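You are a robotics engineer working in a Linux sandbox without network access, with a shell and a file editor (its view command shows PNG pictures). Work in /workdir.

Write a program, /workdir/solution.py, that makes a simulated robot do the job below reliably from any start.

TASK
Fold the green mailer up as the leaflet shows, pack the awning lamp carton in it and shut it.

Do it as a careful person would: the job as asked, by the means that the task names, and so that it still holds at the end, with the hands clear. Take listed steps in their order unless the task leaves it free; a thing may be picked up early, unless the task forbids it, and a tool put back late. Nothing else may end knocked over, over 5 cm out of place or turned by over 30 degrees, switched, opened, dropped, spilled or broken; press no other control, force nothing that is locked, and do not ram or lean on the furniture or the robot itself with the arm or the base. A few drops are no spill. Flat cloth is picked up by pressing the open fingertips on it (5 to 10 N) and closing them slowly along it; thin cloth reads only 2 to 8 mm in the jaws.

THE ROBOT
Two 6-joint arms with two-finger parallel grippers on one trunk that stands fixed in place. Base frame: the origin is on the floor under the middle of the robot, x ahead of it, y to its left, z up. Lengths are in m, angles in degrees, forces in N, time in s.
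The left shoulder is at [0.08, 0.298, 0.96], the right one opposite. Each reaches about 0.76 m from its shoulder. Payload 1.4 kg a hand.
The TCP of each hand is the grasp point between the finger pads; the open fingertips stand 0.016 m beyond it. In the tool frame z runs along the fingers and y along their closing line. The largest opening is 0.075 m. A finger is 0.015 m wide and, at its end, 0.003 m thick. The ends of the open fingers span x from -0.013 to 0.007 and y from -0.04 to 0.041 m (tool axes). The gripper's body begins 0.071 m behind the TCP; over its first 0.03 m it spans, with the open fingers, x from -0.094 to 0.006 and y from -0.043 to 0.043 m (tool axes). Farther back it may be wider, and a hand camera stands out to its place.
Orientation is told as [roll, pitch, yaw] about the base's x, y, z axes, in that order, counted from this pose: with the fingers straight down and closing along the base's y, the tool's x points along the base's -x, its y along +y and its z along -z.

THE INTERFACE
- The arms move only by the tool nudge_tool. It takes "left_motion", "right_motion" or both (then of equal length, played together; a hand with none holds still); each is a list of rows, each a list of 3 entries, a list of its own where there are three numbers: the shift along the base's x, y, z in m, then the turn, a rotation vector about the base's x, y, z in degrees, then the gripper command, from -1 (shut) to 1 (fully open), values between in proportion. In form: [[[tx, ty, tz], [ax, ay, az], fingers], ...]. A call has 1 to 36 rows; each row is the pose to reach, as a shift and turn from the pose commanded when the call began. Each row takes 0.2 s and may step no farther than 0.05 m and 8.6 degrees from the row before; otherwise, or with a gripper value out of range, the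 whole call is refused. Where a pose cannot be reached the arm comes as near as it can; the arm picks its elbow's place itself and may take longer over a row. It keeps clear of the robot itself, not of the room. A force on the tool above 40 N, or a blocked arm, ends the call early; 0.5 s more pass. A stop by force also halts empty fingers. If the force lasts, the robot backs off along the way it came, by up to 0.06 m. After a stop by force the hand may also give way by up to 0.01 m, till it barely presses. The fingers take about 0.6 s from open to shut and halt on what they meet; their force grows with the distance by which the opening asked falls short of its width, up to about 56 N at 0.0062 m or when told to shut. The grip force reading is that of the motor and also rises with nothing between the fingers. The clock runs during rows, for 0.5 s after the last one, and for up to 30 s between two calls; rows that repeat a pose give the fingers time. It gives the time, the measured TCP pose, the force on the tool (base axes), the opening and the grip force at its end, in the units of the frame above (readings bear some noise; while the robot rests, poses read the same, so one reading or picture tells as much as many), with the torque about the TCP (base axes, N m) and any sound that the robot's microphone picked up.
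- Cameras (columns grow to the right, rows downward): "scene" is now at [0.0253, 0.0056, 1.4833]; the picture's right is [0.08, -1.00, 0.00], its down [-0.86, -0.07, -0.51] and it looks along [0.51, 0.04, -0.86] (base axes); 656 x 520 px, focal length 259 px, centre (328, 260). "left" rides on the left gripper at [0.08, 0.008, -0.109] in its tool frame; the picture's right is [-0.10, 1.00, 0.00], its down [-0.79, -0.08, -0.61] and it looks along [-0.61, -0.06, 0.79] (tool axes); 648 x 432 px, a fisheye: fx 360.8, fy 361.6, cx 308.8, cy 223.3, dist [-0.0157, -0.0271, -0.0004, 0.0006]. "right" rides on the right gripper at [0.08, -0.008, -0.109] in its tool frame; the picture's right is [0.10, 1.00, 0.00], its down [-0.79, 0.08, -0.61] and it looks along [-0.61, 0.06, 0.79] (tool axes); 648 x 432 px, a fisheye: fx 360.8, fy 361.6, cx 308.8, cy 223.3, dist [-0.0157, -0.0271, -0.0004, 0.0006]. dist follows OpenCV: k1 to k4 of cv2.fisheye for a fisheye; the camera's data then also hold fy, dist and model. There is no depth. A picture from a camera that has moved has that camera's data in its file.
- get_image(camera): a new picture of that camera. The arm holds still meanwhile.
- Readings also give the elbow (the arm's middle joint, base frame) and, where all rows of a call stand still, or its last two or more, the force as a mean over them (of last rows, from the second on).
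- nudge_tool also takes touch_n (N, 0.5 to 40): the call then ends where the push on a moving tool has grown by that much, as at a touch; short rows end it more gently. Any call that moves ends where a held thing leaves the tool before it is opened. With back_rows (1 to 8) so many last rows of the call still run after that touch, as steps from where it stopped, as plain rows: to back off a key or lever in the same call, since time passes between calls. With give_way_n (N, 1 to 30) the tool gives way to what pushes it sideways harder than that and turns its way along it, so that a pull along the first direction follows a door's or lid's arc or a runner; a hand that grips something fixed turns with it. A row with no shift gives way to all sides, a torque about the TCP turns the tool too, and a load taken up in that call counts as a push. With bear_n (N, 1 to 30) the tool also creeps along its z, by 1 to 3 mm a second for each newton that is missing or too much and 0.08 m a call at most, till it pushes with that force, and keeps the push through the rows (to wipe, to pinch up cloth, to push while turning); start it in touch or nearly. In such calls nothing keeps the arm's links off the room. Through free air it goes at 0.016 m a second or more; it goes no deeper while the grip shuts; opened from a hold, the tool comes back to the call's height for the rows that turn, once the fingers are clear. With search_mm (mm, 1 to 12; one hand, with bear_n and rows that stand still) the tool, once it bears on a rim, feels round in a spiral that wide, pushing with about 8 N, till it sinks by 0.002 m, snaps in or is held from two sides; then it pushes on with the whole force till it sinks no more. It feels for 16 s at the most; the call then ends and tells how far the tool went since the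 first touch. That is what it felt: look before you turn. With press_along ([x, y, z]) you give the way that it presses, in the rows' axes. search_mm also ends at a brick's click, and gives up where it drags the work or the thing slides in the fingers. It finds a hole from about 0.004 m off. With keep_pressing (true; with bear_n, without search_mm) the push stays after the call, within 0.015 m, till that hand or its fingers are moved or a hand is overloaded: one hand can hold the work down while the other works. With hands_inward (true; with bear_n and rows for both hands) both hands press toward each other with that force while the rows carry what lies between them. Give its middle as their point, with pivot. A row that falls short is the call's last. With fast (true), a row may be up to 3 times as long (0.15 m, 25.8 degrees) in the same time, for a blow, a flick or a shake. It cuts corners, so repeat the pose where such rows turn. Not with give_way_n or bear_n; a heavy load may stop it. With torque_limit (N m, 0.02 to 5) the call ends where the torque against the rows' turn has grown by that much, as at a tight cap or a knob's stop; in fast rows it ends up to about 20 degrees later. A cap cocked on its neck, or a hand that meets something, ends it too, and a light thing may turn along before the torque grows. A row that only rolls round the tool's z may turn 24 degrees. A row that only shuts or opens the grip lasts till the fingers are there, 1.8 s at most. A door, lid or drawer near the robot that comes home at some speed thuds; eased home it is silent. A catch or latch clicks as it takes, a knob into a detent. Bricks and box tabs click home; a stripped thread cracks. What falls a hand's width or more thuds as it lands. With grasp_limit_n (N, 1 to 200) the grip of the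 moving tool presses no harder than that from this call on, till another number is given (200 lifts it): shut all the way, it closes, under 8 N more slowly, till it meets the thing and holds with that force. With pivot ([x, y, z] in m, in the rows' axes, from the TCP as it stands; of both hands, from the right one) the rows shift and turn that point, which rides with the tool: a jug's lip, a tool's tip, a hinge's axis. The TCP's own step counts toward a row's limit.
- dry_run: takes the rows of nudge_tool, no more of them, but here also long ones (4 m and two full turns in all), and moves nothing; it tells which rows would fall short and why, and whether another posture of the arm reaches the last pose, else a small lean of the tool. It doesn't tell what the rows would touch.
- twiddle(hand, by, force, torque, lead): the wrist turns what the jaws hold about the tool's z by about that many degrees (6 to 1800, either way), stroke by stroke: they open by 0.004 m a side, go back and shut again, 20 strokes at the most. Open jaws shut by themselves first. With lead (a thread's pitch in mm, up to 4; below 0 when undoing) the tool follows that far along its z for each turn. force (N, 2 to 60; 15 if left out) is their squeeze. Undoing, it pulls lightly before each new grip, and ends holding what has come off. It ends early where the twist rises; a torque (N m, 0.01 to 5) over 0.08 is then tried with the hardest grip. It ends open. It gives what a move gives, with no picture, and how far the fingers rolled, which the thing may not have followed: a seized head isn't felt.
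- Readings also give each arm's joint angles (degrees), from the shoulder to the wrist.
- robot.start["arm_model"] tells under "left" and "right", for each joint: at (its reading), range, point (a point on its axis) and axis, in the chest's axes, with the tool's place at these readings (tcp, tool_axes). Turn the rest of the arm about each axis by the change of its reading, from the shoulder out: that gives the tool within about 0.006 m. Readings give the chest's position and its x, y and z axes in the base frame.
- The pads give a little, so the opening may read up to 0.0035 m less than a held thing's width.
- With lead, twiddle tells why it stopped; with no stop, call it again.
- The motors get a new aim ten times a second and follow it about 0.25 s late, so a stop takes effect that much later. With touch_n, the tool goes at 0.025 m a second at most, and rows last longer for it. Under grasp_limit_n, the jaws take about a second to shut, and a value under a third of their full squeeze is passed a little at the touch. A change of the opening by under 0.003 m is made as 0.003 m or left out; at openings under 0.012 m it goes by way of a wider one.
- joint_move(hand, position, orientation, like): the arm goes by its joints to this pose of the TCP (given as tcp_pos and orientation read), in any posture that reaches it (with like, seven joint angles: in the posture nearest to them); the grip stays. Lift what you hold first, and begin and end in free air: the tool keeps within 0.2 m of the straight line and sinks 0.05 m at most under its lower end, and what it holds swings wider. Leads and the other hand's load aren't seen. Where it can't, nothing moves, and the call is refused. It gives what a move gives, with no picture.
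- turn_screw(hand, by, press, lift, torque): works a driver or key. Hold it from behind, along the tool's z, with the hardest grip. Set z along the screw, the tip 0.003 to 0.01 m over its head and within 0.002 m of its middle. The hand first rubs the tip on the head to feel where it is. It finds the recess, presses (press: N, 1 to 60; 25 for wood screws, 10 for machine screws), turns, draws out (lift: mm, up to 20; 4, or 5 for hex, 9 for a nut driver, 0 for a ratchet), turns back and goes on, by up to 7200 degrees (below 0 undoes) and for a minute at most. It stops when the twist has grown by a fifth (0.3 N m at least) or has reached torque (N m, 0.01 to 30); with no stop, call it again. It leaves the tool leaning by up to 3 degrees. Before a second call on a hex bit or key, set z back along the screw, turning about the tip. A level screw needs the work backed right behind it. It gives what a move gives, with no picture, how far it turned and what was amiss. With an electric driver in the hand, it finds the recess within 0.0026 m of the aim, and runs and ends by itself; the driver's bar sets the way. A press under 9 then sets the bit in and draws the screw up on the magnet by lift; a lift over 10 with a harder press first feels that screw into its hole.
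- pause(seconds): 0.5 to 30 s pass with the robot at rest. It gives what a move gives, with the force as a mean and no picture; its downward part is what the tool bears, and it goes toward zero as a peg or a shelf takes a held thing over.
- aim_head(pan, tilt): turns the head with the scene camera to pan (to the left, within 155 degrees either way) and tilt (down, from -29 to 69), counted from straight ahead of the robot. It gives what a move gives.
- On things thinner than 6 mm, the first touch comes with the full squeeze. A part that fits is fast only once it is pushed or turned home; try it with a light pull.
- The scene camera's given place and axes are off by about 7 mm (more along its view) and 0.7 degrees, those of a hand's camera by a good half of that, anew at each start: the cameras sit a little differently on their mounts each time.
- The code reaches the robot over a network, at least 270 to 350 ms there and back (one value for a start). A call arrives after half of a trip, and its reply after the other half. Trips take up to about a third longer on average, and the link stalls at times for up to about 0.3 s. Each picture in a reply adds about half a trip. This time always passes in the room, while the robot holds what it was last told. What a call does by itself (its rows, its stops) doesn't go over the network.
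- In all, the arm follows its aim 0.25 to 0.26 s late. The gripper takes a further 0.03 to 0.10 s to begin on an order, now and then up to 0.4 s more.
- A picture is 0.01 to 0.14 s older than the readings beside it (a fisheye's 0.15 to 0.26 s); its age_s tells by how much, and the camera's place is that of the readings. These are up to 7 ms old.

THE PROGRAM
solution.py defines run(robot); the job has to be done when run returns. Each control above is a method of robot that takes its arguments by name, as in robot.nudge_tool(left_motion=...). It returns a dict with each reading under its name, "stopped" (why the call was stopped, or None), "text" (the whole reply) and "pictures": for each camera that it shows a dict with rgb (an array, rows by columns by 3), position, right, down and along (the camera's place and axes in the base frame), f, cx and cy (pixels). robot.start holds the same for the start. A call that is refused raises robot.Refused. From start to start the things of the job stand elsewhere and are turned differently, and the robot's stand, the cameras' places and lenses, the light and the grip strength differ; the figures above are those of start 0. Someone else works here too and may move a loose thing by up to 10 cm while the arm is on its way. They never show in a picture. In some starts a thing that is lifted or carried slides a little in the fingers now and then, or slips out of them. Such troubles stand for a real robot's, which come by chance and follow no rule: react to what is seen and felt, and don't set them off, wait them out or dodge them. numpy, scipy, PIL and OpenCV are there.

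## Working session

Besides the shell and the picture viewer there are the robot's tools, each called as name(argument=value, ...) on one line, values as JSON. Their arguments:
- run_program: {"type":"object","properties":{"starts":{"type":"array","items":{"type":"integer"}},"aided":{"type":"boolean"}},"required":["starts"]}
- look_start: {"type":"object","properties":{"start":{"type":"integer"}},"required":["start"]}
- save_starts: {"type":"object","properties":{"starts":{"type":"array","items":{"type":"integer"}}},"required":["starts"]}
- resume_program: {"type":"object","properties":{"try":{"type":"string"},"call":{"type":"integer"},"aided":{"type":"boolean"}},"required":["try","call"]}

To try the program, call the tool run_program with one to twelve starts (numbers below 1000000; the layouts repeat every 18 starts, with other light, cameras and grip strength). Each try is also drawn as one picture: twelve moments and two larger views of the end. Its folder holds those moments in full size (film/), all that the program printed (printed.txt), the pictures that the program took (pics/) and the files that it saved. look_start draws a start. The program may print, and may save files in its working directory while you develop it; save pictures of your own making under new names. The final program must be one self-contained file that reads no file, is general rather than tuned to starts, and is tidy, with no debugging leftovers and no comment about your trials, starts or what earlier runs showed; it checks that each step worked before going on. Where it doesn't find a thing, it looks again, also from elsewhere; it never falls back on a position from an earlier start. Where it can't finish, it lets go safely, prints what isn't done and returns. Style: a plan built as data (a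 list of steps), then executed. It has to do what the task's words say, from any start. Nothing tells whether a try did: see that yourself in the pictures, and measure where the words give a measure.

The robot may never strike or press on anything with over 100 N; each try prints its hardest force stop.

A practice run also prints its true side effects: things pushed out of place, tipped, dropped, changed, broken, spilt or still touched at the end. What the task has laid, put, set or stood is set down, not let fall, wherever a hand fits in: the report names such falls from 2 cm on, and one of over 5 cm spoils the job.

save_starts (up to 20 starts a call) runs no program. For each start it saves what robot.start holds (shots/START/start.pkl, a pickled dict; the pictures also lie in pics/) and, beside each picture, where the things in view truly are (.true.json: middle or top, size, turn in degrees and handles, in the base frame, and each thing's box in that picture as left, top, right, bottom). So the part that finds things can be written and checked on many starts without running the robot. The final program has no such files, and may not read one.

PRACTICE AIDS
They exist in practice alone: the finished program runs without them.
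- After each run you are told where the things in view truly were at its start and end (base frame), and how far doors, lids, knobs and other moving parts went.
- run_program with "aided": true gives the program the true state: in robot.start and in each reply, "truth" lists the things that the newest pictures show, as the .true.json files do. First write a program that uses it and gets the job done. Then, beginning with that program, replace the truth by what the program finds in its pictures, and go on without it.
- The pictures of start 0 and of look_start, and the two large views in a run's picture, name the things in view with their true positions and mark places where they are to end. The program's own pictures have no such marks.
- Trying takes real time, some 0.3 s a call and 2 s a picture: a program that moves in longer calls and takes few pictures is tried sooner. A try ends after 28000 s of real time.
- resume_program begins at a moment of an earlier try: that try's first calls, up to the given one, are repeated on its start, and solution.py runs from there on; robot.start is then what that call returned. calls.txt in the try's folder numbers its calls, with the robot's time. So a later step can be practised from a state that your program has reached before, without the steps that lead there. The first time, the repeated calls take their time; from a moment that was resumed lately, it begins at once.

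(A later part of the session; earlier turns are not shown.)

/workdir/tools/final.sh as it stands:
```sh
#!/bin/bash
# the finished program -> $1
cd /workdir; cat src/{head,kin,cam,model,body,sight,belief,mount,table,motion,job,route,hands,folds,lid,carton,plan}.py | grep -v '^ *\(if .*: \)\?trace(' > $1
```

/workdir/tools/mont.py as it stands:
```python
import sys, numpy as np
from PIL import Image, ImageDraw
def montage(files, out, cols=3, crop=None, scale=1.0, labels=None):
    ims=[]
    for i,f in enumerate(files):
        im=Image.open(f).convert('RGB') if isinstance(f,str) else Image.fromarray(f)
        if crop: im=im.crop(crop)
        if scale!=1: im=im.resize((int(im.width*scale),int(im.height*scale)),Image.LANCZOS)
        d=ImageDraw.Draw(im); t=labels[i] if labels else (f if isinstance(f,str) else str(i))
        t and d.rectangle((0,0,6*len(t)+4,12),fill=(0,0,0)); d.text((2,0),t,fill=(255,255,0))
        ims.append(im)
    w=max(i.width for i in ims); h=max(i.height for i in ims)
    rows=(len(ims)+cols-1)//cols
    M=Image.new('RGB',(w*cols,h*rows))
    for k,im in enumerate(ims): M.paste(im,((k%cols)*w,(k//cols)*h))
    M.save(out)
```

```bash
cd /workdir; cat /tmp/w/src049/{kin,cam,model,body,sight,belief,mount,table,motion,job,route,hands,folds,lid,carton,plan}.py exp/dev.py > /tmp/p49.py; for n in 11 8; do python3 sim/run.py /tmp/p49.py $n upto=9 recover=0 film=0 > /tmp/e$n.txt 2>&1 & done; wait; for n in 11 8; do echo "== $n: first difference at line $(cmp /tmp/d$n.txt /tmp/e$n.txt | awk '{print $NF}')"; awk '/^STAGE 8/{f=1} f' /tmp/e$n.txt | grep -v "^    look" | cut -c1-170 | head -16; done; echo; awk '/^STAGE 8/{f=1} f' /tmp/d11.txt | cut -c1-200 | sed -n '10,22p'
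```

```text
== 11: first difference at line 11
STAGE 8 roll the far side wall in
== stand_back l [291] 537s @398,173,-89  back=38 LBE=90 LO=32 LT=21 LI=30
  pinched [296] 546s @402,175,-89 l[-107,71,50]w2 r[53,-71,40]w2 back=41 LFE=88 RFE=86 RBE=87 RI=24
   TEXT 297 stopped in row 3 (left hand): 42 N, lag 0.003 L back ear|L1:85 front|R1:59 front|R4:47 L back ear|L4:46 front|R2:19 W[36.6 -0.5  2.5  0.1  9.   0. ]
stand_back: the left hand was stopped
      option 4 -0.007
== stand_back l [301] 551s @406,169,-91  back=38 LBE=86 LI=27
  renewed True [303] 555s @404,169,-92 l[-112,82,119]w36 r[54,-73,40]w2 LT=18
  pinched [307] 560s @406,166,-92 l[-108,78,53]w2 r[54,-73,40]w2 
   TEXT 308 stopped in row 3 (left hand): 48 N, lag 0.003 L back ear|L4:60 front|R1:56 floor|table:48 L back ear|L1:35 front|R4:35 W[46.4 -0.6  5.4  0.2 11.2 -0.2]
stand_back: the left hand was stopped
      option 4 -0.005
roll the far side wall in: stand_back has not worked
  RECOVER [312] 565s @400,178,-89 l[-99,88,121]w18 r[54,-72,40]w2 
~~^^^^^^^^^^^^^^^^^^^^^^^^^^^^^^^^^^^^^^^^^^^^^^^^^^^^^^^^^^^^^^^^^^^^^
  File "/tmp/p49.py", line 1027, in expect
== 8: first difference at line 12
STAGE 8 roll the far side wall in
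== stand_back l [269] 505s @404,213,-85  back=31 LBE=93 LO=31 LT=20 LI=33 RBE=92
  pinched [274] 515s @404,217,-85 l[-105,80,49]w2 r[37,-72,40]w2 
  stands [90 88 36] [275] 522s @403,219,-84 l[-107,32,37]w2 r[37,-72,40]w2 back=90 lid=3 LBE=86
== set_front r [275] 522s @403,219,-84  
  upright 6.5 2.6 [276] 524s @402,219,-84 l[-107,32,37]w2 r[37,-68,40]w2 front=88 LO=26
   TEXT 277 right hand SHORT: row 7 (row 7: right: out of reach [ 60.  67. -69. -14. -10. -45.]; short by 0.000 m and 0.0 degrees)
  let go [277] 526s @400,219,-84 l[-107,32,36]w2 r[53,-68,119]w30 front=83 lid=6
== lock_wall r [277] 526s @400,219,-84  
  renewed True [279] 534s @394,220,-87 l[-106,31,35]w2 r[249,5,85]w75 LO=29
  back set 92.5 87.7 [282] 536s @394,220,-87 l[-105,34,38]w2 r[249,6,85]w75 back=87
  over [285] 542s @390,224,-88 l[-105,34,38]w2 r[89,-14,59]w50 LBE=90 RO=89 RT=36 RI=57
  half [286] 545s @389,223,-89 l[-104,34,38]w2 r[94,-12,29]w37 RFE=89 RT=58 RI=91
   TEXT 288 click, click
  squeezed [288] 562s @391,221,-87 l[-106,34,38]w2 r[105,-10,17]w9 LW=0 RT=90
== unpinch l [291] 564s @391,220,-87  back=91 lid=1 LFE=94 LI=31

== lock_wall r [297] 559s @392,178,-90  
    look 298 r [424,208,450,210,450,211] box[5,-1]+0 carton[0,-6]-1 r[-2,0,-1] front:74/80 LO:40/16 LT:0/12 LI:16/23 RBE:84/89 
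  back set 92.0 86.5 [301] 568s @389,174,-88 l[-109,32,34]w2 r[244,-10,88]w75 front=79 lid=-0 LO=13 LT=12 RBE=88
    look 301 r [445,163,474,160,474,160] box[1,-4]-2 carton[-11,10]+1 r[1,12,-1] front:72/78 LBE:88/77 LO:13/2 LT:0/11 
  back set 90.4 87.2 [304] 570s @420,163,-71 l[-119,34,32]w2 r[209,-108,88]w75 lid=-4 LBE=66 LO=1 LW=-6
    look 304 r [195,75,191,109,209,109] box[-10,-22]-9 carton[-61,64]+8 r[22,58,-1] front:69/78 back:86/91 LFE:110/90 LBE:81/66 LT:0/12 RFE:71/86 RBE:76/90 RO:39/45 
  over [307] 576s @449,151,-58 l[-127,42,35]w2 r[29,-90,53]w50 back=88 LBE=52 LO=4 LW=-9
  half [308] 579s @471,152,-49 l[-133,44,33]w2 r[11,-112,24]w37 lid=-8 LBE=43 RI=16
  squeezed [310] 596s @488,157,-43 l[-142,40,29]w2 r[-5,-131,13]w0 flap=1 LBE=38 LW=-13 RT=-2 RI=12
lock_wall: the right inner wall has not gone down
    look 311 r [40,47,41,50,41,49] box[-61,-61]-32 carton[-246,194]+31 r[94,101,-3] front:66/78 back:84/89 LBE:82/42 LT:0/12 RFE:71/86 RO:70/45 RT:35/-2 RI:-4/12 
== lock_wall r [313] 599s @491,156,-48  lid=-1 LBE=42 LW=-2
    look 314 r [212,31,214,38,218,34] box[-56,-61]-31 carton[-238,189]+30 r[91,159,0] front:68/78 back:83/90 LFE:82/91 LBE:74/44 LT:0/12 RFE:63/86 RT:36/-2 RI:4/12 
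```

```bash
cd /workdir; for n in 11 8; do diff /tmp/d$n.txt /tmp/e$n.txt | cut -c1-170 | sed -n '1,2p'; diff /tmp/d$n.txt /tmp/e$n.txt | grep -m1 '^>' | cut -c1-170; for f in d e; do echo "$f$n options: $(awk '/^STAGE 8/{exit} {print}' /tmp/$f$n.txt | grep -c 'option\|travel spare\|SHORT\|stopped')"; done; done; tools/final.sh solution.py; cmp solution.py /tmp/final.py && python3 -m py_compile solution.py && md5sum solution.py; rm -rf /tmp/w/src050; cp -r src /tmp/w/src050; cp solution.py /tmp/w/solution050.py
```

```text
11,12c11,12
<     look 21 r [437,445] box[2,-4]-0 carton[-1,-1]-0 r[-3,0,-2]  
>     look 21 r [436,445] box[2,-4]-0 carton[-1,-1]-0 r[-3,0,-2]  
d11 options: 0
e11 options: 0
12,46c12,45
<     look 22 l [401,190] box[-2,-3]+0 carton[1,4]+0 l[0,0,-1]  
>     look 22 l [402,190] box[-2,-3]+0 carton[1,4]+0 l[0,0,-1]  
d8 options: 4
e8 options: 3
f8735cfcf3ab2f7ab086335c7bee438b  solution.py
```

run_program(starts=[234,235,236,237,238,239,240,241,242,243,244,245], aided=false)

```text
start 234: the program ran to its end; ended at 1008 s after 429 calls; force stops 0; side effects: none; picture: runs/051_start234/film.png
truly, at the start (base frame, m): green mailer middle [0.394, 0.272, 0.741], turned -82.0 degrees; awning lamp carton middle [0.582, -0.269, 0.756], turned -59.0 degrees; green mailer inside top [0.398, 0.273, 0.743], turned -82.0 degrees; green mailer front wall middle [0.297, 0.259, 0.741], turned to 0.0 degrees (shut 90.0, open 0.0); green mailer left front ear middle [0.279, 0.393, 0.741], turned to -0.0 degrees (shut 90.0, open 0.0); green mailer right front ear middle [0.316, 0.125, 0.741], turned to -0.0 degrees (shut 90.0, open 0.0); green mailer left outer wall middle [0.374, 0.411, 0.741], turned to 0.0 degrees (shut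 90.0, open 0.0); green mailer right outer wall middle [0.413, 0.134, 0.741], turned to 0.0 degrees (shut 90.0, open 0.0); green mailer left wall top middle [0.37, 0.445, 0.741], turned to 0.0 degrees (shut 90.0, open 0.0); green mailer back wall middle [0.491, 0.286, 0.741], turned to -0.0 degrees (shut 90.0, open 0.0); green mailer right wall top middle [0.418, 0.099, 0.741], turned to 0.0 degrees (shut 90.0, open 0.0); green mailer left inner wall middle [0.365, 0.479, 0.741], turned to 0.0 degrees (shut 90.0, open 0.0); green mailer left back ear middle [0.471, 0.419, 0.741], turned to 0.0 degrees (shut 90.0, open 0.0); green mailer right inner wall middle [0.422, 0.065, 0.741], turned to 0.0 degrees (shut 90.0, open 0.0); green mailer right back ear middle [0.508, 0.152, 0.741], turned to 0.0 degrees (shut 90.0, open 0.0); drill bit middle [0.515, -0.16, 0.743], turned -7.0 degrees
truly, at the end (base frame, m): green mailer middle [0.344, 0.162, 0.741], turned -107.0 degrees; green mailer left wall top middle [0.375, 0.263, 0.804], turned to 93.5 degrees (shut 90.0, open 0.0); green mailer left outer wall middle [0.376, 0.266, 0.773], turned to 89.6 degrees (shut 90.0, open 0.0); green mailer left inner wall middle [0.374, 0.259, 0.773], turned to 85.8 degrees (shut 90.0, open 0.0); green mailer left lid wing middle [0.371, 0.25, 0.779], turned to 103.1 degrees (shut 90.0, open 0.0); green mailer front wall middle [0.28, 0.182, 0.773], turned to 89.4 degrees (shut 90.0, open 0.0); green mailer lid middle [0.345, 0.162, 0.802], turned to 91.5 degrees (shut 90.0, open 0.0)
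truly, parts that move: green mailer front wall turns from 90 (shut) to 0 (open) degrees: 0 at the start, 0 to 148.5 on the way, 89.4 at the end; green mailer left front ear turns from 90 (shut) to 0 (open) degrees: -0 at the start, -35 to 172 on the way, 89.6 at the end; green mailer right front ear turns from 90 (shut) to 0 (open) degrees: -0 at the start, -35 to 172 on the way, 89.6 at the end; green mailer left outer wall turns from 90 (shut) to 0 (open) degrees: 0 at the start, 0 to 95.4 on the way, 89.6 at the end; green mailer right outer wall turns from 90 (shut) to 0 (open) degrees: 0 at the start, 0 to 93.9 on the way, 89.6 at the end; green mailer left wall top turns from 90 (shut) to 0 (open) degrees: 0 at the start, -0.7 to 98.7 on the way, 93.5 at the end; green mailer back wall turns from 90 (shut) to 0 (open) degrees: -0 at the start, -0.2 to 91.2 on the way, 90.6 at the end; green mailer right wall top turns from 90 (shut) to 0 (open) degrees: 0 at the start, -0.4 to 99.3 on the way, 87.8 at the end
The mailer is folded, packed and shut.

start 235: the program ran to its end; ended at 640 s after 331 calls; force stops 0; side effects: none; picture: runs/051_start235/film.png
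truly, at the start (base frame, m): green mailer middle [0.399, -0.088, 0.741], turned -133.0 degrees; awning lamp carton middle [0.488, -0.597, 0.756], turned 157.0 degrees; green mailer inside top [0.402, -0.09, 0.743], turned -133.0 degrees; green mailer front wall middle [0.327, -0.021, 0.741], turned to 0.0 degrees (shut 90.0, open 0.0); green mailer right front ear middle [0.236, -0.121, 0.741], turned to -0.0 degrees (shut 90.0, open 0.0); green mailer left front ear middle [0.419, 0.077, 0.741], turned to -0.0 degrees (shut 90.0, open 0.0); green mailer right outer wall middle [0.304, -0.191, 0.741], turned to 0.0 degrees (shut 90.0, open 0.0); green mailer left outer wall middle [0.493, 0.016, 0.741], turned to 0.0 degrees (shut 90.0, open 0.0); green mailer right wall top middle [0.28, -0.216, 0.741], turned to 0.0 degrees (shut 90.0, open 0.0); drill bit middle [0.322, -0.407, 0.743], turned -52.0 degrees; green mailer right inner wall middle [0.257, -0.242, 0.741], turned to 0.0 degrees (shut 90.0, open 0.0); green mailer left wall top middle [0.517, 0.041, 0.741], turned to 0.0 degrees (shut 90.0, open 0.0); green mailer back wall middle [0.471, -0.154, 0.741], turned to -0.0 degrees (shut 90.0, open 0.0); green mailer left inner wall middle [0.54, 0.066, 0.741], turned to 0.0 degrees (shut 90.0, open 0.0); green mailer right back ear middle [0.379, -0.252, 0.741], turned to 0.0 degrees (shut 90.0, open 0.0); green mailer left back ear middle [0.561, -0.054, 0.741], turned to 0.0 degrees (shut 90.0, open 0.0)
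truly, at the end (base frame, m): green mailer middle [0.42, -0.15, 0.742], turned -87.0 degrees; awning lamp carton middle [0.488, -0.597, 0.756], turned 157.0 degrees; green mailer inside top [0.424, -0.15, 0.743], turned -87.0 degrees; drill bit middle [0.322, -0.407, 0.743], turned -52.0 degrees; green mailer right front ear middle [0.341, -0.286, 0.769], turned to -28.4 degrees (shut 90.0, open 0.0); green mailer right inner wall middle [0.431, -0.359, 0.749], turned to 12.3 degrees (shut 90.0, open 0.0); green mailer right wall top middle [0.429, -0.325, 0.742], turned to 0.9 degrees (shut 90.0, open 0.0); green mailer right outer wall middle [0.428, -0.29, 0.742], turned to 0.0 degrees (shut 90.0, open 0.0); green mailer right back ear middle [0.5, -0.253, 0.783], turned to 87.1 degrees (shut 90.0, open 0.0); green mailer front wall middle [0.349, -0.154, 0.772], turned to 80.2 degrees (shut 90.0, open 0.0)
truly, parts that move: green mailer front wall turns from 90 (shut) to 0 (open) degrees: 0 at the start, 0 to 156.1 on the way, 80.2 at the end; green mailer right front ear turns from 90 (shut) to 0 (open) degrees: -0 at the start, -62.5 to 0.1 on the way, -28.4 at the end; green mailer left front ear turns from 90 (shut) to 0 (open) degrees: -0 at the start, -62.5 to 169.5 on the way, 87.7 at the end; green mailer right outer wall turns from 90 (shut) to 0 (open) degrees: 0 at the start, 0 to 1.3 on the way, 0 at the end; green mailer left outer wall turns from 90 (shut) to 0 (open) degrees: 0 at the start, 0 to 1.3 on the way, 0 at the end; green mailer right wall top turns from 90 (shut) to 0 (open) degrees: 0 at the start, -0.4 to 8.4 on the way, 0.9 at the end; green mailer right inner wall turns from 90 (shut) to 0 (open) degrees: 0 at the start, 0 to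 32.3 on the way, 12.3 at the end; green mailer left wall top turns from 90 (shut) to 0 (open) degrees: 0 at the start, -0.5 to 0.2 on the way, -0.1 at the end
raise_front: the left hand was stopped
fold_outer_wall: the left inner lies flat
fold_outer_wall: the left inner lies flat
fold_outer_wall: the left inner lies flat
fold the far front ear in: fold_outer_wall has not worked
fold_outer_wall: the left inner lies flat
fold_outer_wall: the left inner lies flat
fold_outer_wall: the left inner lies flat
fold the far front ear in: fold_outer_wall has not worked
fold_outer_wall: the left inner lies flat
fold_outer_wall: the left inner lies flat
fold_outer_wall: the left inner lies flat
fold the far front ear in: fold_outer_wall has not worked
Not done: fold the far front ear in; fold the near front ear in; roll the far side wall in; roll the near side wall in; fold the near wing; fold the tuck flap and the far wing; pack the carton; shut the lid

start 236: the program ran to its end; ended at 1048 s after 471 calls; force stops 0; side effects: none; picture: runs/051_start236/film.png
truly, at the start (base frame, m): green mailer middle [0.342, 0.139, 0.741], turned -78.0 degrees; awning lamp carton middle [0.614, -0.012, 0.756], turned 179.0 degrees; green mailer inside top [0.346, 0.139, 0.743], turned -78.0 degrees; green mailer front wall middle [0.247, 0.119, 0.741], turned to 0.0 degrees (shut 90.0, open 0.0); green mailer left front ear middle [0.221, 0.251, 0.741], turned to -0.0 degrees (shut 90.0, open 0.0); green mailer left outer wall middle [0.314, 0.276, 0.741], turned to 0.0 degrees (shut 90.0, open 0.0); green mailer left wall top middle [0.308, 0.31, 0.741], turned to 0.0 degrees (shut 90.0, open 0.0); green mailer left inner wall middle [0.301, 0.344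, 0.741], turned to 0.0 degrees (shut 90.0, open 0.0); green mailer back wall middle [0.439, 0.158, 0.741], turned to -0.0 degrees (shut 90.0, open 0.0); green mailer left back ear middle [0.41, 0.29, 0.741], turned to 0.0 degrees (shut 90.0, open 0.0); green mailer right front ear middle [0.274, -0.013, 0.741], turned to -0.0 degrees (shut 90.0, open 0.0); green mailer right outer wall middle [0.37, 0.001, 0.741], turned to 0.0 degrees (shut 90.0, open 0.0); green mailer right wall top middle [0.377, -0.033, 0.741], turned to 0.0 degrees (shut 90.0, open 0.0); green mailer right back ear middle [0.464, 0.026, 0.741], turned to 0.0 degrees (shut 90.0, open 0.0); green mailer lid middle [0.533, 0.177, 0.741], turned to -0.0 degrees (shut 90.0, open 0.0); green mailer left lid wing middle [0.51, 0.296, 0.741], turned to 0.0 degrees (shut 90.0, open 0.0)
truly, at the end (base frame, m): green mailer middle [0.354, 0.142, 0.741], turned -113.0 degrees; green mailer left wall top middle [0.395, 0.238, 0.804], turned to 93.5 degrees (shut 90.0, open 0.0); green mailer left outer wall middle [0.396, 0.242, 0.773], turned to 89.6 degrees (shut 90.0, open 0.0); green mailer left inner wall middle [0.393, 0.235, 0.773], turned to 85.8 degrees (shut 90.0, open 0.0); green mailer left lid wing middle [0.39, 0.226, 0.779], turned to 103.0 degrees (shut 90.0, open 0.0); green mailer front wall middle [0.292, 0.168, 0.773], turned to 89.4 degrees (shut 90.0, open 0.0); green mailer tuck flap middle [0.295, 0.167, 0.772], turned to 88.1 degrees (shut 90.0, open 0.0); green mailer lid middle [0.354, 0.141, 0.802], turned to 91.5 degrees (shut 90.0, open 0.0)
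truly, parts that move: green mailer front wall turns from 90 (shut) to 0 (open) degrees: 0 at the start, 0 to 158.5 on the way, 89.4 at the end; green mailer left front ear turns from 90 (shut) to 0 (open) degrees: -0 at the start, -70 to 172 on the way, 89.6 at the end; green mailer left outer wall turns from 90 (shut) to 0 (open) degrees: 0 at the start, 0 to 95.1 on the way, 89.6 at the end; green mailer left wall top turns from 90 (shut) to 0 (open) degrees: 0 at the start, -0.2 to 99.1 on the way, 93.5 at the end; green mailer left inner wall turns from 90 (shut) to 0 (open) degrees: 0 at the start, 0 to 106.2 on the way, 85.8 at the end; green mailer back wall turns from 90 (shut) to 0 (open) degrees: -0 at the start, -0.5 to 91.2 on the way, 90.6 at the end; green mailer left back ear turns from 90 (shut) to 0 (open) degrees: 0 at the start, 0 to 170 on the way, 89.6 at the end; green mailer right front ear turns from 90 (shut) to 0 (open) degrees: -0 at the start, -70 to 172 on the way, 89.6 at the end
carry: the right hand was stopped
carry: the jaws are empty
carry: the jaws are empty
pack: the carton has slipped from the jaws
carry: the right hand was stopped
carry: the jaws are empty
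carry: the jaws are empty
pack: the carton has slipped from the jaws
The mailer is folded, packed and shut.

start 237: the program ran to its end; ended at 992 s after 447 calls; force stops 0; side effects: none; picture: runs/051_start237/film.png
truly, at the start (base frame, m): green mailer middle [0.388, 0.231, 0.741], turned -101.0 degrees; awning lamp carton middle [0.63, -0.025, 0.756], turned -13.0 degrees; green mailer inside top [0.392, 0.23, 0.743], turned -101.0 degrees; green mailer left front ear middle [0.318, 0.381, 0.741], turned to -0.0 degrees (shut 90.0, open 0.0); green mailer left outer wall middle [0.414, 0.369, 0.741], turned to 0.0 degrees (shut 90.0, open 0.0); green mailer left wall top middle [0.42, 0.403, 0.741], turned to 0.0 degrees (shut 90.0, open 0.0); green mailer left inner wall middle [0.426, 0.437, 0.741], turned to 0.0 degrees (shut 90.0, open 0.0); green mailer front wall middle [0.292, 0.249, 0.741], turned to 0.0 degrees (shut 90.0, open 0.0); green mailer left back ear middle [0.508, 0.346, 0.741], turned to 0.0 degrees (shut 90.0, open 0.0); green mailer back wall middle [0.484, 0.213, 0.741], turned to -0.0 degrees (shut 90.0, open 0.0); green mailer left lid wing middle [0.603, 0.314, 0.741], turned to 0.0 degrees (shut 90.0, open 0.0); green mailer right front ear middle [0.268, 0.116, 0.741], turned to -0.0 degrees (shut 90.0, open 0.0); green mailer right outer wall middle [0.362, 0.093, 0.741], turned to 0.0 degrees (shut 90.0, open 0.0); drill bit middle [0.515, -0.16, 0.743], turned -7.0 degrees; green mailer lid middle [0.579, 0.195, 0.741], turned to -0.0 degrees (shut 90.0, open 0.0); green mailer right back ear middle [0.458, 0.081, 0.741], turned to 0.0 degrees (shut 90.0, open 0.0)
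truly, at the end (base frame, m): green mailer left wall top middle [0.391, 0.242, 0.804], turned to 93.8 degrees (shut 90.0, open 0.0); green mailer left outer wall middle [0.392, 0.245, 0.773], turned to 89.6 degrees (shut 90.0, open 0.0); green mailer left inner wall middle [0.389, 0.238, 0.773], turned to 85.5 degrees (shut 90.0, open 0.0); green mailer left lid wing middle [0.386, 0.229, 0.779], turned to 103.1 degrees (shut 90.0, open 0.0); green mailer front wall middle [0.29, 0.168, 0.773], turned to 89.4 degrees (shut 90.0, open 0.0); green mailer lid middle [0.354, 0.143, 0.802], turned to 91.5 degrees (shut 90.0, open 0.0)
truly, parts that move: green mailer left front ear turns from 90 (shut) to 0 (open) degrees: -0 at the start, -40.2 to 172 on the way, 89.6 at the end; green mailer left outer wall turns from 90 (shut) to 0 (open) degrees: 0 at the start, 0 to 95 on the way, 89.6 at the end; green mailer left wall top turns from 90 (shut) to 0 (open) degrees: 0 at the start, -2.5 to 99 on the way, 93.8 at the end; green mailer left inner wall turns from 90 (shut) to 0 (open) degrees: 0 at the start, 0 to 107.7 on the way, 85.5 at the end; green mailer front wall turns from 90 (shut) to 0 (open) degrees: 0 at the start, 0 to 149.8 on the way, 89.4 at the end; green mailer left back ear turns from 90 (shut) to 0 (open) degrees: 0 at the start, 0 to 168.2 on the way, 89.6 at the end; green mailer back wall turns from 90 (shut) to 0 (open) degrees: -0 at the start, -0 to 91.2 on the way, 90.5 at the end; green mailer left lid wing turns from 90 (shut) to 0 (open) degrees: 0 at the start, 0 to 172 on the way, 103.1 at the end
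The mailer is folded, packed and shut.

start 238: the program ran to its end; ended at 1054 s after 453 calls; force stops 0; side effects: none; picture: runs/051_start238/film.png
truly, at the start (base frame, m): green mailer middle [0.422, 0.079, 0.741], turned -110.0 degrees; awning lamp carton middle [0.738, -0.244, 0.756], turned -81.0 degrees; green mailer inside top [0.426, 0.078, 0.743], turned -110.0 degrees; green mailer front wall middle [0.33, 0.112, 0.741], turned to 0.0 degrees (shut 90.0, open 0.0); green mailer right front ear middle [0.286, -0.016, 0.741], turned to -0.0 degrees (shut 90.0, open 0.0); green mailer left front ear middle [0.376, 0.239, 0.741], turned to -0.0 degrees (shut 90.0, open 0.0); green mailer right outer wall middle [0.376, -0.053, 0.741], turned to 0.0 degrees (shut 90.0, open 0.0); green mailer left outer wall middle [0.469, 0.211, 0.741], turned to 0.0 degrees (shut 90.0, open 0.0); green mailer right wall top middle [0.364, -0.086, 0.741], turned to 0.0 degrees (shut 90.0, open 0.0); green mailer left wall top middle [0.481, 0.244, 0.741], turned to 0.0 degrees (shut 90.0, open 0.0); green mailer back wall middle [0.515, 0.046, 0.741], turned to -0.0 degrees (shut 90.0, open 0.0); green mailer right inner wall middle [0.352, -0.118, 0.741], turned to 0.0 degrees (shut 90.0, open 0.0); green mailer left inner wall middle [0.492, 0.276, 0.741], turned to 0.0 degrees (shut 90.0, open 0.0); green mailer right back ear middle [0.468, -0.08, 0.741], turned to 0.0 degrees (shut 90.0, open 0.0); green mailer left back ear middle [0.559, 0.174, 0.741], turned to 0.0 degrees (shut 90.0, open 0.0); green mailer lid middle [0.606, 0.014, 0.741], turned to -0.0 degrees (shut 90.0, open 0.0)
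truly, at the end (base frame, m): green mailer left wall top middle [0.392, 0.243, 0.804], turned to 91.8 degrees (shut 90.0, open 0.0); green mailer left outer wall middle [0.393, 0.246, 0.773], turned to 89.6 degrees (shut 90.0, open 0.0); green mailer left inner wall middle [0.39, 0.239, 0.773], turned to 87.5 degrees (shut 90.0, open 0.0); green mailer left lid wing middle [0.387, 0.23, 0.779], turned to 103.0 degrees (shut 90.0, open 0.0); green mailer front wall middle [0.288, 0.174, 0.773], turned to 89.4 degrees (shut 90.0, open 0.0); green mailer tuck flap middle [0.291, 0.173, 0.772], turned to 88.0 degrees (shut 90.0, open 0.0); green mailer lid middle [0.349, 0.146, 0.802], turned to 91.5 degrees (shut 90.0, open 0.0)
truly, parts that move: green mailer front wall turns from 90 (shut) to 0 (open) degrees: 0 at the start, 0 to 149.6 on the way, 89.4 at the end; green mailer right front ear turns from 90 (shut) to 0 (open) degrees: -0 at the start, -35.2 to 172 on the way, 89.6 at the end; green mailer left front ear turns from 90 (shut) to 0 (open) degrees: -0 at the start, -39.6 to 172 on the way, 89.6 at the end; green mailer right outer wall turns from 90 (shut) to 0 (open) degrees: 0 at the start, 0 to 94.1 on the way, 89.6 at the end; green mailer left outer wall turns from 90 (shut) to 0 (open) degrees: 0 at the start, 0 to 93.3 on the way, 89.6 at the end; green mailer right wall top turns from 90 (shut) to 0 (open) degrees: 0 at the start, -0.1 to 99.1 on the way, 88.5 at the end; green mailer left wall top turns from 90 (shut) to 0 (open) degrees: 0 at the start, -0.3 to 98.6 on the way, 91.8 at the end; green mailer back wall turns from 90 (shut) to 0 (open) degrees: -0 at the start, -0 to 91.2 on the way, 90.5 at the end
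The mailer is folded, packed and shut.

start 239: the program ran to its end; ended at 1002 s after 442 calls; force stops 0; side effects: none; picture: runs/051_start239/film.png
truly, at the start (base frame, m): green mailer middle [0.271, 0.166, 0.741], turned -77.0 degrees; awning lamp carton middle [0.522, -0.092, 0.756], turned 15.0 degrees; green mailer inside top [0.275, 0.167, 0.743], turned -77.0 degrees; green mailer back wall middle [0.366, 0.188, 0.741], turned to -0.0 degrees (shut 90.0, open 0.0); green mailer left back ear middle [0.335, 0.319, 0.741], turned to 0.0 degrees (shut 90.0, open 0.0); green mailer left outer wall middle [0.239, 0.303, 0.741], turned to 0.0 degrees (shut 90.0, open 0.0); green mailer left wall top middle [0.232, 0.337, 0.741], turned to 0.0 degrees (shut 90.0, open 0.0); green mailer lid middle [0.46, 0.21, 0.741], turned to -0.0 degrees (shut 90.0, open 0.0); green mailer left lid wing middle [0.435, 0.327, 0.741], turned to 0.0 degrees (shut 90.0, open 0.0); green mailer left inner wall middle [0.224, 0.37, 0.741], turned to 0.0 degrees (shut 90.0, open 0.0); green mailer front wall middle [0.175, 0.144, 0.741], turned to 0.0 degrees (shut 90.0, open 0.0); green mailer left front ear middle [0.146, 0.276, 0.741], turned to -0.0 degrees (shut 90.0, open 0.0); green mailer right back ear middle [0.395, 0.056, 0.741], turned to 0.0 degrees (shut 90.0, open 0.0); green mailer right outer wall middle [0.302, 0.03, 0.741], turned to 0.0 degrees (shut 90.0, open 0.0); green mailer right lid wing middle [0.489, 0.092, 0.741], turned to 0.0 degrees (shut 90.0, open 0.0); green mailer tuck flap middle [0.551, 0.23, 0.741], turned to -0.0 degrees (shut 90.0, open 0.0)
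truly, at the end (base frame, m): green mailer middle [0.352, 0.15, 0.741], turned -109.0 degrees; green mailer left wall top middle [0.386, 0.249, 0.804], turned to 94.4 degrees (shut 90.0, open 0.0); green mailer left outer wall middle [0.387, 0.252, 0.773], turned to 89.6 degrees (shut 90.0, open 0.0); green mailer left inner wall middle [0.385, 0.246, 0.773], turned to 85.0 degrees (shut 90.0, open 0.0); green mailer left lid wing middle [0.382, 0.236, 0.779], turned to 103.0 degrees (shut 90.0, open 0.0); green mailer front wall middle [0.289, 0.171, 0.773], turned to 89.4 degrees (shut 90.0, open 0.0); green mailer lid middle [0.353, 0.149, 0.802], turned to 91.5 degrees (shut 90.0, open 0.0); drill bit middle [0.415, -0.16, 0.743], turned -7.0 degrees
truly, parts that move: green mailer back wall turns from 90 (shut) to 0 (open) degrees: -0 at the start, -0.5 to 91.2 on the way, 90.6 at the end; green mailer left back ear turns from 90 (shut) to 0 (open) degrees: 0 at the start, 0 to 172 on the way, 89.6 at the end; green mailer left outer wall turns from 90 (shut) to 0 (open) degrees: 0 at the start, 0 to 95.7 on the way, 89.6 at the end; green mailer left wall top turns from 90 (shut) to 0 (open) degrees: 0 at the start, -0.4 to 98.3 on the way, 94.4 at the end; green mailer lid turns from 90 (shut) to 0 (open) degrees: -0 at the start, -22.6 to 91.5 on the way, 91.5 at the end; green mailer left lid wing turns from 90 (shut) to 0 (open) degrees: 0 at the start, 0 to 172 on the way, 103 at the end; green mailer left inner wall turns from 90 (shut) to 0 (open) degrees: 0 at the start, 0 to 102.5 on the way, 85 at the end; green mailer front wall turns from 90 (shut) to 0 (open) degrees: 0 at the start, 0 to 151.6 on the way, 89.4 at the end
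The mailer is folded, packed and shut.

start 240: the program ran to its end; ended at 1068 s after 469 calls; force stops 1, the hardest at 40 N; side effects: none; picture: runs/051_start240/film.png
truly, at the start (base frame, m): green mailer middle [0.261, 0.07, 0.741], turned -108.0 degrees; awning lamp carton middle [0.536, -0.078, 0.759], turned -94.0 degrees; green mailer inside top [0.265, 0.069, 0.743], turned -108.0 degrees; green mailer left wall top middle [0.316, 0.236, 0.742], turned to -0.0 degrees (shut 90.0, open 0.0); green mailer left outer wall middle [0.305, 0.203, 0.742], turned to -0.0 degrees (shut 90.0, open 0.0); green mailer left inner wall middle [0.327, 0.268, 0.742], turned to -0.0 degrees (shut 90.0, open 0.0); green mailer left back ear middle [0.395, 0.167, 0.741], turned to 0.0 degrees (shut 90.0, open 0.0); green mailer left front ear middle [0.212, 0.228, 0.742], turned to -0.0 degrees (shut 90.0, open 0.0); green mailer left lid wing middle [0.485, 0.122, 0.741], turned to 0.0 degrees (shut 90.0, open 0.0); green mailer back wall middle [0.354, 0.039, 0.741], turned to -0.0 degrees (shut 90.0, open 0.0); green mailer front wall middle [0.168, 0.101, 0.742], turned to 0.0 degrees (shut 90.0, open 0.0); green mailer lid middle [0.445, 0.009, 0.741], turned to -0.0 degrees (shut 90.0, open 0.0); drill bit middle [0.415, -0.21, 0.743], turned -7.0 degrees; green mailer right outer wall middle [0.217, -0.063, 0.741], turned to 0.0 degrees (shut 90.0, open 0.0); green mailer right back ear middle [0.31, -0.089, 0.741], turned to 0.0 degrees (shut 90.0, open 0.0); green mailer tuck flap middle [0.533, -0.021, 0.741], turned to -0.0 degrees (shut 90.0, open 0.0)
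truly, at the end (base frame, m): green mailer middle [0.351, 0.131, 0.741], turned -115.0 degrees; green mailer left wall top middle [0.396, 0.226, 0.804], turned to 93.7 degrees (shut 90.0, open 0.0); green mailer left outer wall middle [0.398, 0.229, 0.773], turned to 89.6 degrees (shut 90.0, open 0.0); green mailer left inner wall middle [0.394, 0.223, 0.773], turned to 85.6 degrees (shut 90.0, open 0.0); green mailer left lid wing middle [0.39, 0.214, 0.779], turned to 103.1 degrees (shut 90.0, open 0.0); green mailer front wall middle [0.291, 0.16, 0.773], turned to 89.4 degrees (shut 90.0, open 0.0); green mailer tuck flap middle [0.293, 0.159, 0.772], turned to 88.1 degrees (shut 90.0, open 0.0); green mailer lid middle [0.352, 0.131, 0.802], turned to 91.5 degrees (shut 90.0, open 0.0); drill bit middle [0.415, -0.21, 0.743], turned -7.0 degrees
truly, parts that move: green mailer left wall top turns from 90 (shut) to 0 (open) degrees: -0 at the start, -0.1 to 99.1 on the way, 93.7 at the end; green mailer left outer wall turns from 90 (shut) to 0 (open) degrees: -0 at the start, -0.1 to 94.3 on the way, 89.6 at the end; green mailer left inner wall turns from 90 (shut) to 0 (open) degrees: -0 at the start, -0 to 107.7 on the way, 85.6 at the end; green mailer left back ear turns from 90 (shut) to 0 (open) degrees: 0 at the start, 0 to 171.1 on the way, 89.6 at the end; green mailer left front ear turns from 90 (shut) to 0 (open) degrees: -0 at the start, -35.4 to 172 on the way, 89.6 at the end; green mailer left lid wing turns from 90 (shut) to 0 (open) degrees: 0 at the start, 0 to 172 on the way, 103.1 at the end; green mailer back wall turns from 90 (shut) to 0 (open) degrees: -0 at the start, -0.6 to 91.2 on the way, 90.6 at the end; green mailer front wall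 turns from 90 (shut) to 0 (open) degrees: 0 at the start, 0 to 148.6 on the way, 89.4 at the end
raise_front: the left hand was stopped
raise the front wall: raise_front has not worked
The mailer is folded, packed and shut.

start 241: the program ran to its end; ended at 1058 s after 481 calls; force stops 0; side effects: none; picture: runs/051_start241/film.png
truly, at the start (base frame, m): green mailer middle [0.347, 0.2, 0.741], turned -88.0 degrees; awning lamp carton middle [0.774, -0.127, 0.756], turned -43.0 degrees; green mailer inside top [0.351, 0.2, 0.743], turned -88.0 degrees; green mailer front wall middle [0.249, 0.196, 0.741], turned to 0.0 degrees (shut 90.0, open 0.0); green mailer back wall middle [0.445, 0.204, 0.741], turned to -0.0 degrees (shut 90.0, open 0.0); green mailer left outer wall middle [0.341, 0.34, 0.741], turned to 0.0 degrees (shut 90.0, open 0.0); green mailer left front ear middle [0.245, 0.33, 0.741], turned to -0.0 degrees (shut 90.0, open 0.0); green mailer right outer wall middle [0.353, 0.06, 0.741], turned to 0.0 degrees (shut 90.0, open 0.0); green mailer left wall top middle [0.34, 0.375, 0.741], turned to 0.0 degrees (shut 90.0, open 0.0); green mailer left back ear middle [0.438, 0.339, 0.741], turned to 0.0 degrees (shut 90.0, open 0.0); green mailer right front ear middle [0.256, 0.061, 0.741], turned to -0.0 degrees (shut 90.0, open 0.0); green mailer right back ear middle [0.449, 0.069, 0.741], turned to 0.0 degrees (shut 90.0, open 0.0); green mailer left inner wall middle [0.338, 0.409, 0.741], turned to 0.0 degrees (shut 90.0, open 0.0); green mailer right wall top middle [0.355, 0.025, 0.741], turned to 0.0 degrees (shut 90.0, open 0.0); green mailer lid middle [0.541, 0.208, 0.741], turned to -0.0 degrees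 (shut 90.0, open 0.0); green mailer right inner wall middle [0.356, -0.009, 0.741], turned to 0.0 degrees (shut 90.0, open 0.0)
truly, at the end (base frame, m): green mailer left wall top middle [0.398, 0.237, 0.804], turned to 93.8 degrees (shut 90.0, open 0.0); green mailer left outer wall middle [0.399, 0.241, 0.773], turned to 89.6 degrees (shut 90.0, open 0.0); green mailer left inner wall middle [0.397, 0.234, 0.773], turned to 85.6 degrees (shut 90.0, open 0.0); green mailer left lid wing middle [0.393, 0.225, 0.779], turned to 103.0 degrees (shut 90.0, open 0.0); green mailer front wall middle [0.298, 0.164, 0.773], turned to 89.4 degrees (shut 90.0, open 0.0); green mailer tuck flap middle [0.301, 0.162, 0.772], turned to 88.1 degrees (shut 90.0, open 0.0); green mailer lid middle [0.361, 0.139, 0.802], turned to 91.5 degrees (shut 90.0, open 0.0)
truly, parts that move: green mailer front wall turns from 90 (shut) to 0 (open) degrees: 0 at the start, 0 to 148.4 on the way, 89.4 at the end; green mailer back wall turns from 90 (shut) to 0 (open) degrees: -0 at the start, -0.5 to 91.2 on the way, 90.6 at the end; green mailer left outer wall turns from 90 (shut) to 0 (open) degrees: 0 at the start, 0 to 95.7 on the way, 89.6 at the end; green mailer left front ear turns from 90 (shut) to 0 (open) degrees: -0 at the start, -34.5 to 172 on the way, 89.6 at the end; green mailer right outer wall turns from 90 (shut) to 0 (open) degrees: 0 at the start, 0 to 93.3 on the way, 89.6 at the end; green mailer left wall top turns from 90 (shut) to 0 (open) degrees: 0 at the start, -0.2 to 99.4 on the way, 93.8 at the end; green mailer left back ear turns from 90 (shut) to 0 (open) degrees: 0 at the start, 0 to 172 on the way, 89.6 at the end; green mailer right front ear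 turns from 90 (shut) to 0 (open) degrees: -0 at the start, -34.5 to 172 on the way, 89.6 at the end
carry: the right hand was stopped
carry: the jaws are empty
carry: the jaws are empty
pack: the carton has slipped from the jaws
The mailer is folded, packed and shut.

start 242: the program ran to its end; ended at 1116 s after 477 calls; force stops 0; side effects: case bit was pushed out of place; picture: runs/051_start242/film.png
truly, at the start (base frame, m): green mailer middle [0.274, 0.272, 0.741], turned -112.0 degrees; awning lamp carton middle [0.669, -0.167, 0.756], turned 47.0 degrees; green mailer inside top [0.278, 0.27, 0.743], turned -112.0 degrees; green mailer right inner wall middle [0.196, 0.078, 0.741], turned to 0.0 degrees (shut 90.0, open 0.0); green mailer right back ear middle [0.313, 0.111, 0.741], turned to 0.0 degrees (shut 90.0, open 0.0); green mailer right wall top middle [0.209, 0.11, 0.741], turned to 0.0 degrees (shut 90.0, open 0.0); drill bit middle [0.415, -0.06, 0.743], turned -7.0 degrees; green mailer right outer wall middle [0.222, 0.142, 0.741], turned to 0.0 degrees (shut 90.0, open 0.0); green mailer right lid wing middle [0.411, 0.087, 0.741], turned to 0.0 degrees (shut 90.0, open 0.0); green mailer left outer wall middle [0.326, 0.402, 0.741], turned to 0.0 degrees (shut 90.0, open 0.0); green mailer back wall middle [0.365, 0.235, 0.741], turned to -0.0 degrees (shut 90.0, open 0.0); green mailer left back ear middle [0.414, 0.361, 0.741], turned to 0.0 degrees (shut 90.0, open 0.0); green mailer left wall top middle [0.339, 0.434, 0.741], turned to 0.0 degrees (shut 90.0, open 0.0); green mailer front wall middle [0.183, 0.308, 0.741], turned to 0.0 degrees (shut 90.0, open 0.0); green mailer left front ear middle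 [0.235, 0.433, 0.741], turned to -0.0 degrees (shut 90.0, open 0.0); green mailer left inner wall middle [0.352, 0.466, 0.741], turned to 0.0 degrees (shut 90.0, open 0.0)
truly, at the end (base frame, m): green mailer middle [0.419, 0.198, 0.742], turned -96.0 degrees; awning lamp carton middle [0.669, -0.167, 0.756], turned 47.0 degrees; green mailer inside top [0.423, 0.198, 0.743], turned -96.0 degrees; green mailer left inner wall middle [0.439, 0.371, 0.817], turned to 15.2 degrees (shut 90.0, open 0.0); green mailer left wall top middle [0.437, 0.354, 0.788], turned to 1.1 degrees (shut 90.0, open 0.0); green mailer left front ear middle [0.39, 0.307, 0.776], turned to 90.5 degrees (shut 90.0, open 0.0); green mailer left outer wall middle [0.434, 0.329, 0.763], turned to 43.7 degrees (shut 90.0, open 0.0); green mailer front wall middle [0.348, 0.206, 0.772], turned to 81.3 degrees (shut 90.0, open 0.0); green mailer left back ear middle [0.497, 0.295, 0.784], turned to 89.0 degrees (shut 90.0, open 0.0)
truly, parts that move: green mailer right inner wall turns from 90 (shut) to 0 (open) degrees: 0 at the start, 0 to 117.4 on the way, 63.3 at the end; green mailer right back ear turns from 90 (shut) to 0 (open) degrees: 0 at the start, 0 to 168.7 on the way, 91.8 at the end; green mailer right wall top turns from 90 (shut) to 0 (open) degrees: 0 at the start, -0.1 to 74.9 on the way, 39.8 at the end; green mailer right outer wall turns from 90 (shut) to 0 (open) degrees: 0 at the start, 0 to 92.4 on the way, 50 at the end; green mailer right lid wing turns from 90 (shut) to 0 (open) degrees: 0 at the start, 0 to 0 on the way, 0 at the end; green mailer left outer wall turns from 90 (shut) to 0 (open) degrees: 0 at the start, 0 to 96.1 on the way, 43.7 at the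 end; green mailer back wall turns from 90 (shut) to 0 (open) degrees: -0 at the start, -0.3 to 90.3 on the way, 45.2 at the end; green mailer left back ear turns from 90 (shut) to 0 (open) degrees: 0 at the start, 0 to 171.5 on the way, 89 at the end
drag: the left hand was stopped
lock_wall: the right tabs have not clicked
lock_wall: the right hand was stopped
roll the far side wall in: lock_wall has not worked
lock_wall: the right tabs have not clicked
lock_wall: the right tabs have not clicked
roll the far side wall in: lock_wall has not worked
lock_wall: the right tabs have not clicked
lock_wall: the right tabs have not clicked
roll the far side wall in: lock_wall has not worked
Not done: roll the far side wall in; roll the near side wall in; fold the near wing; fold the tuck flap and the far wing; pack the carton; shut the lid

start 243: the program ran to its end; ended at 1019 s after 430 calls; force stops 0; side effects: none; picture: runs/051_start243/film.png
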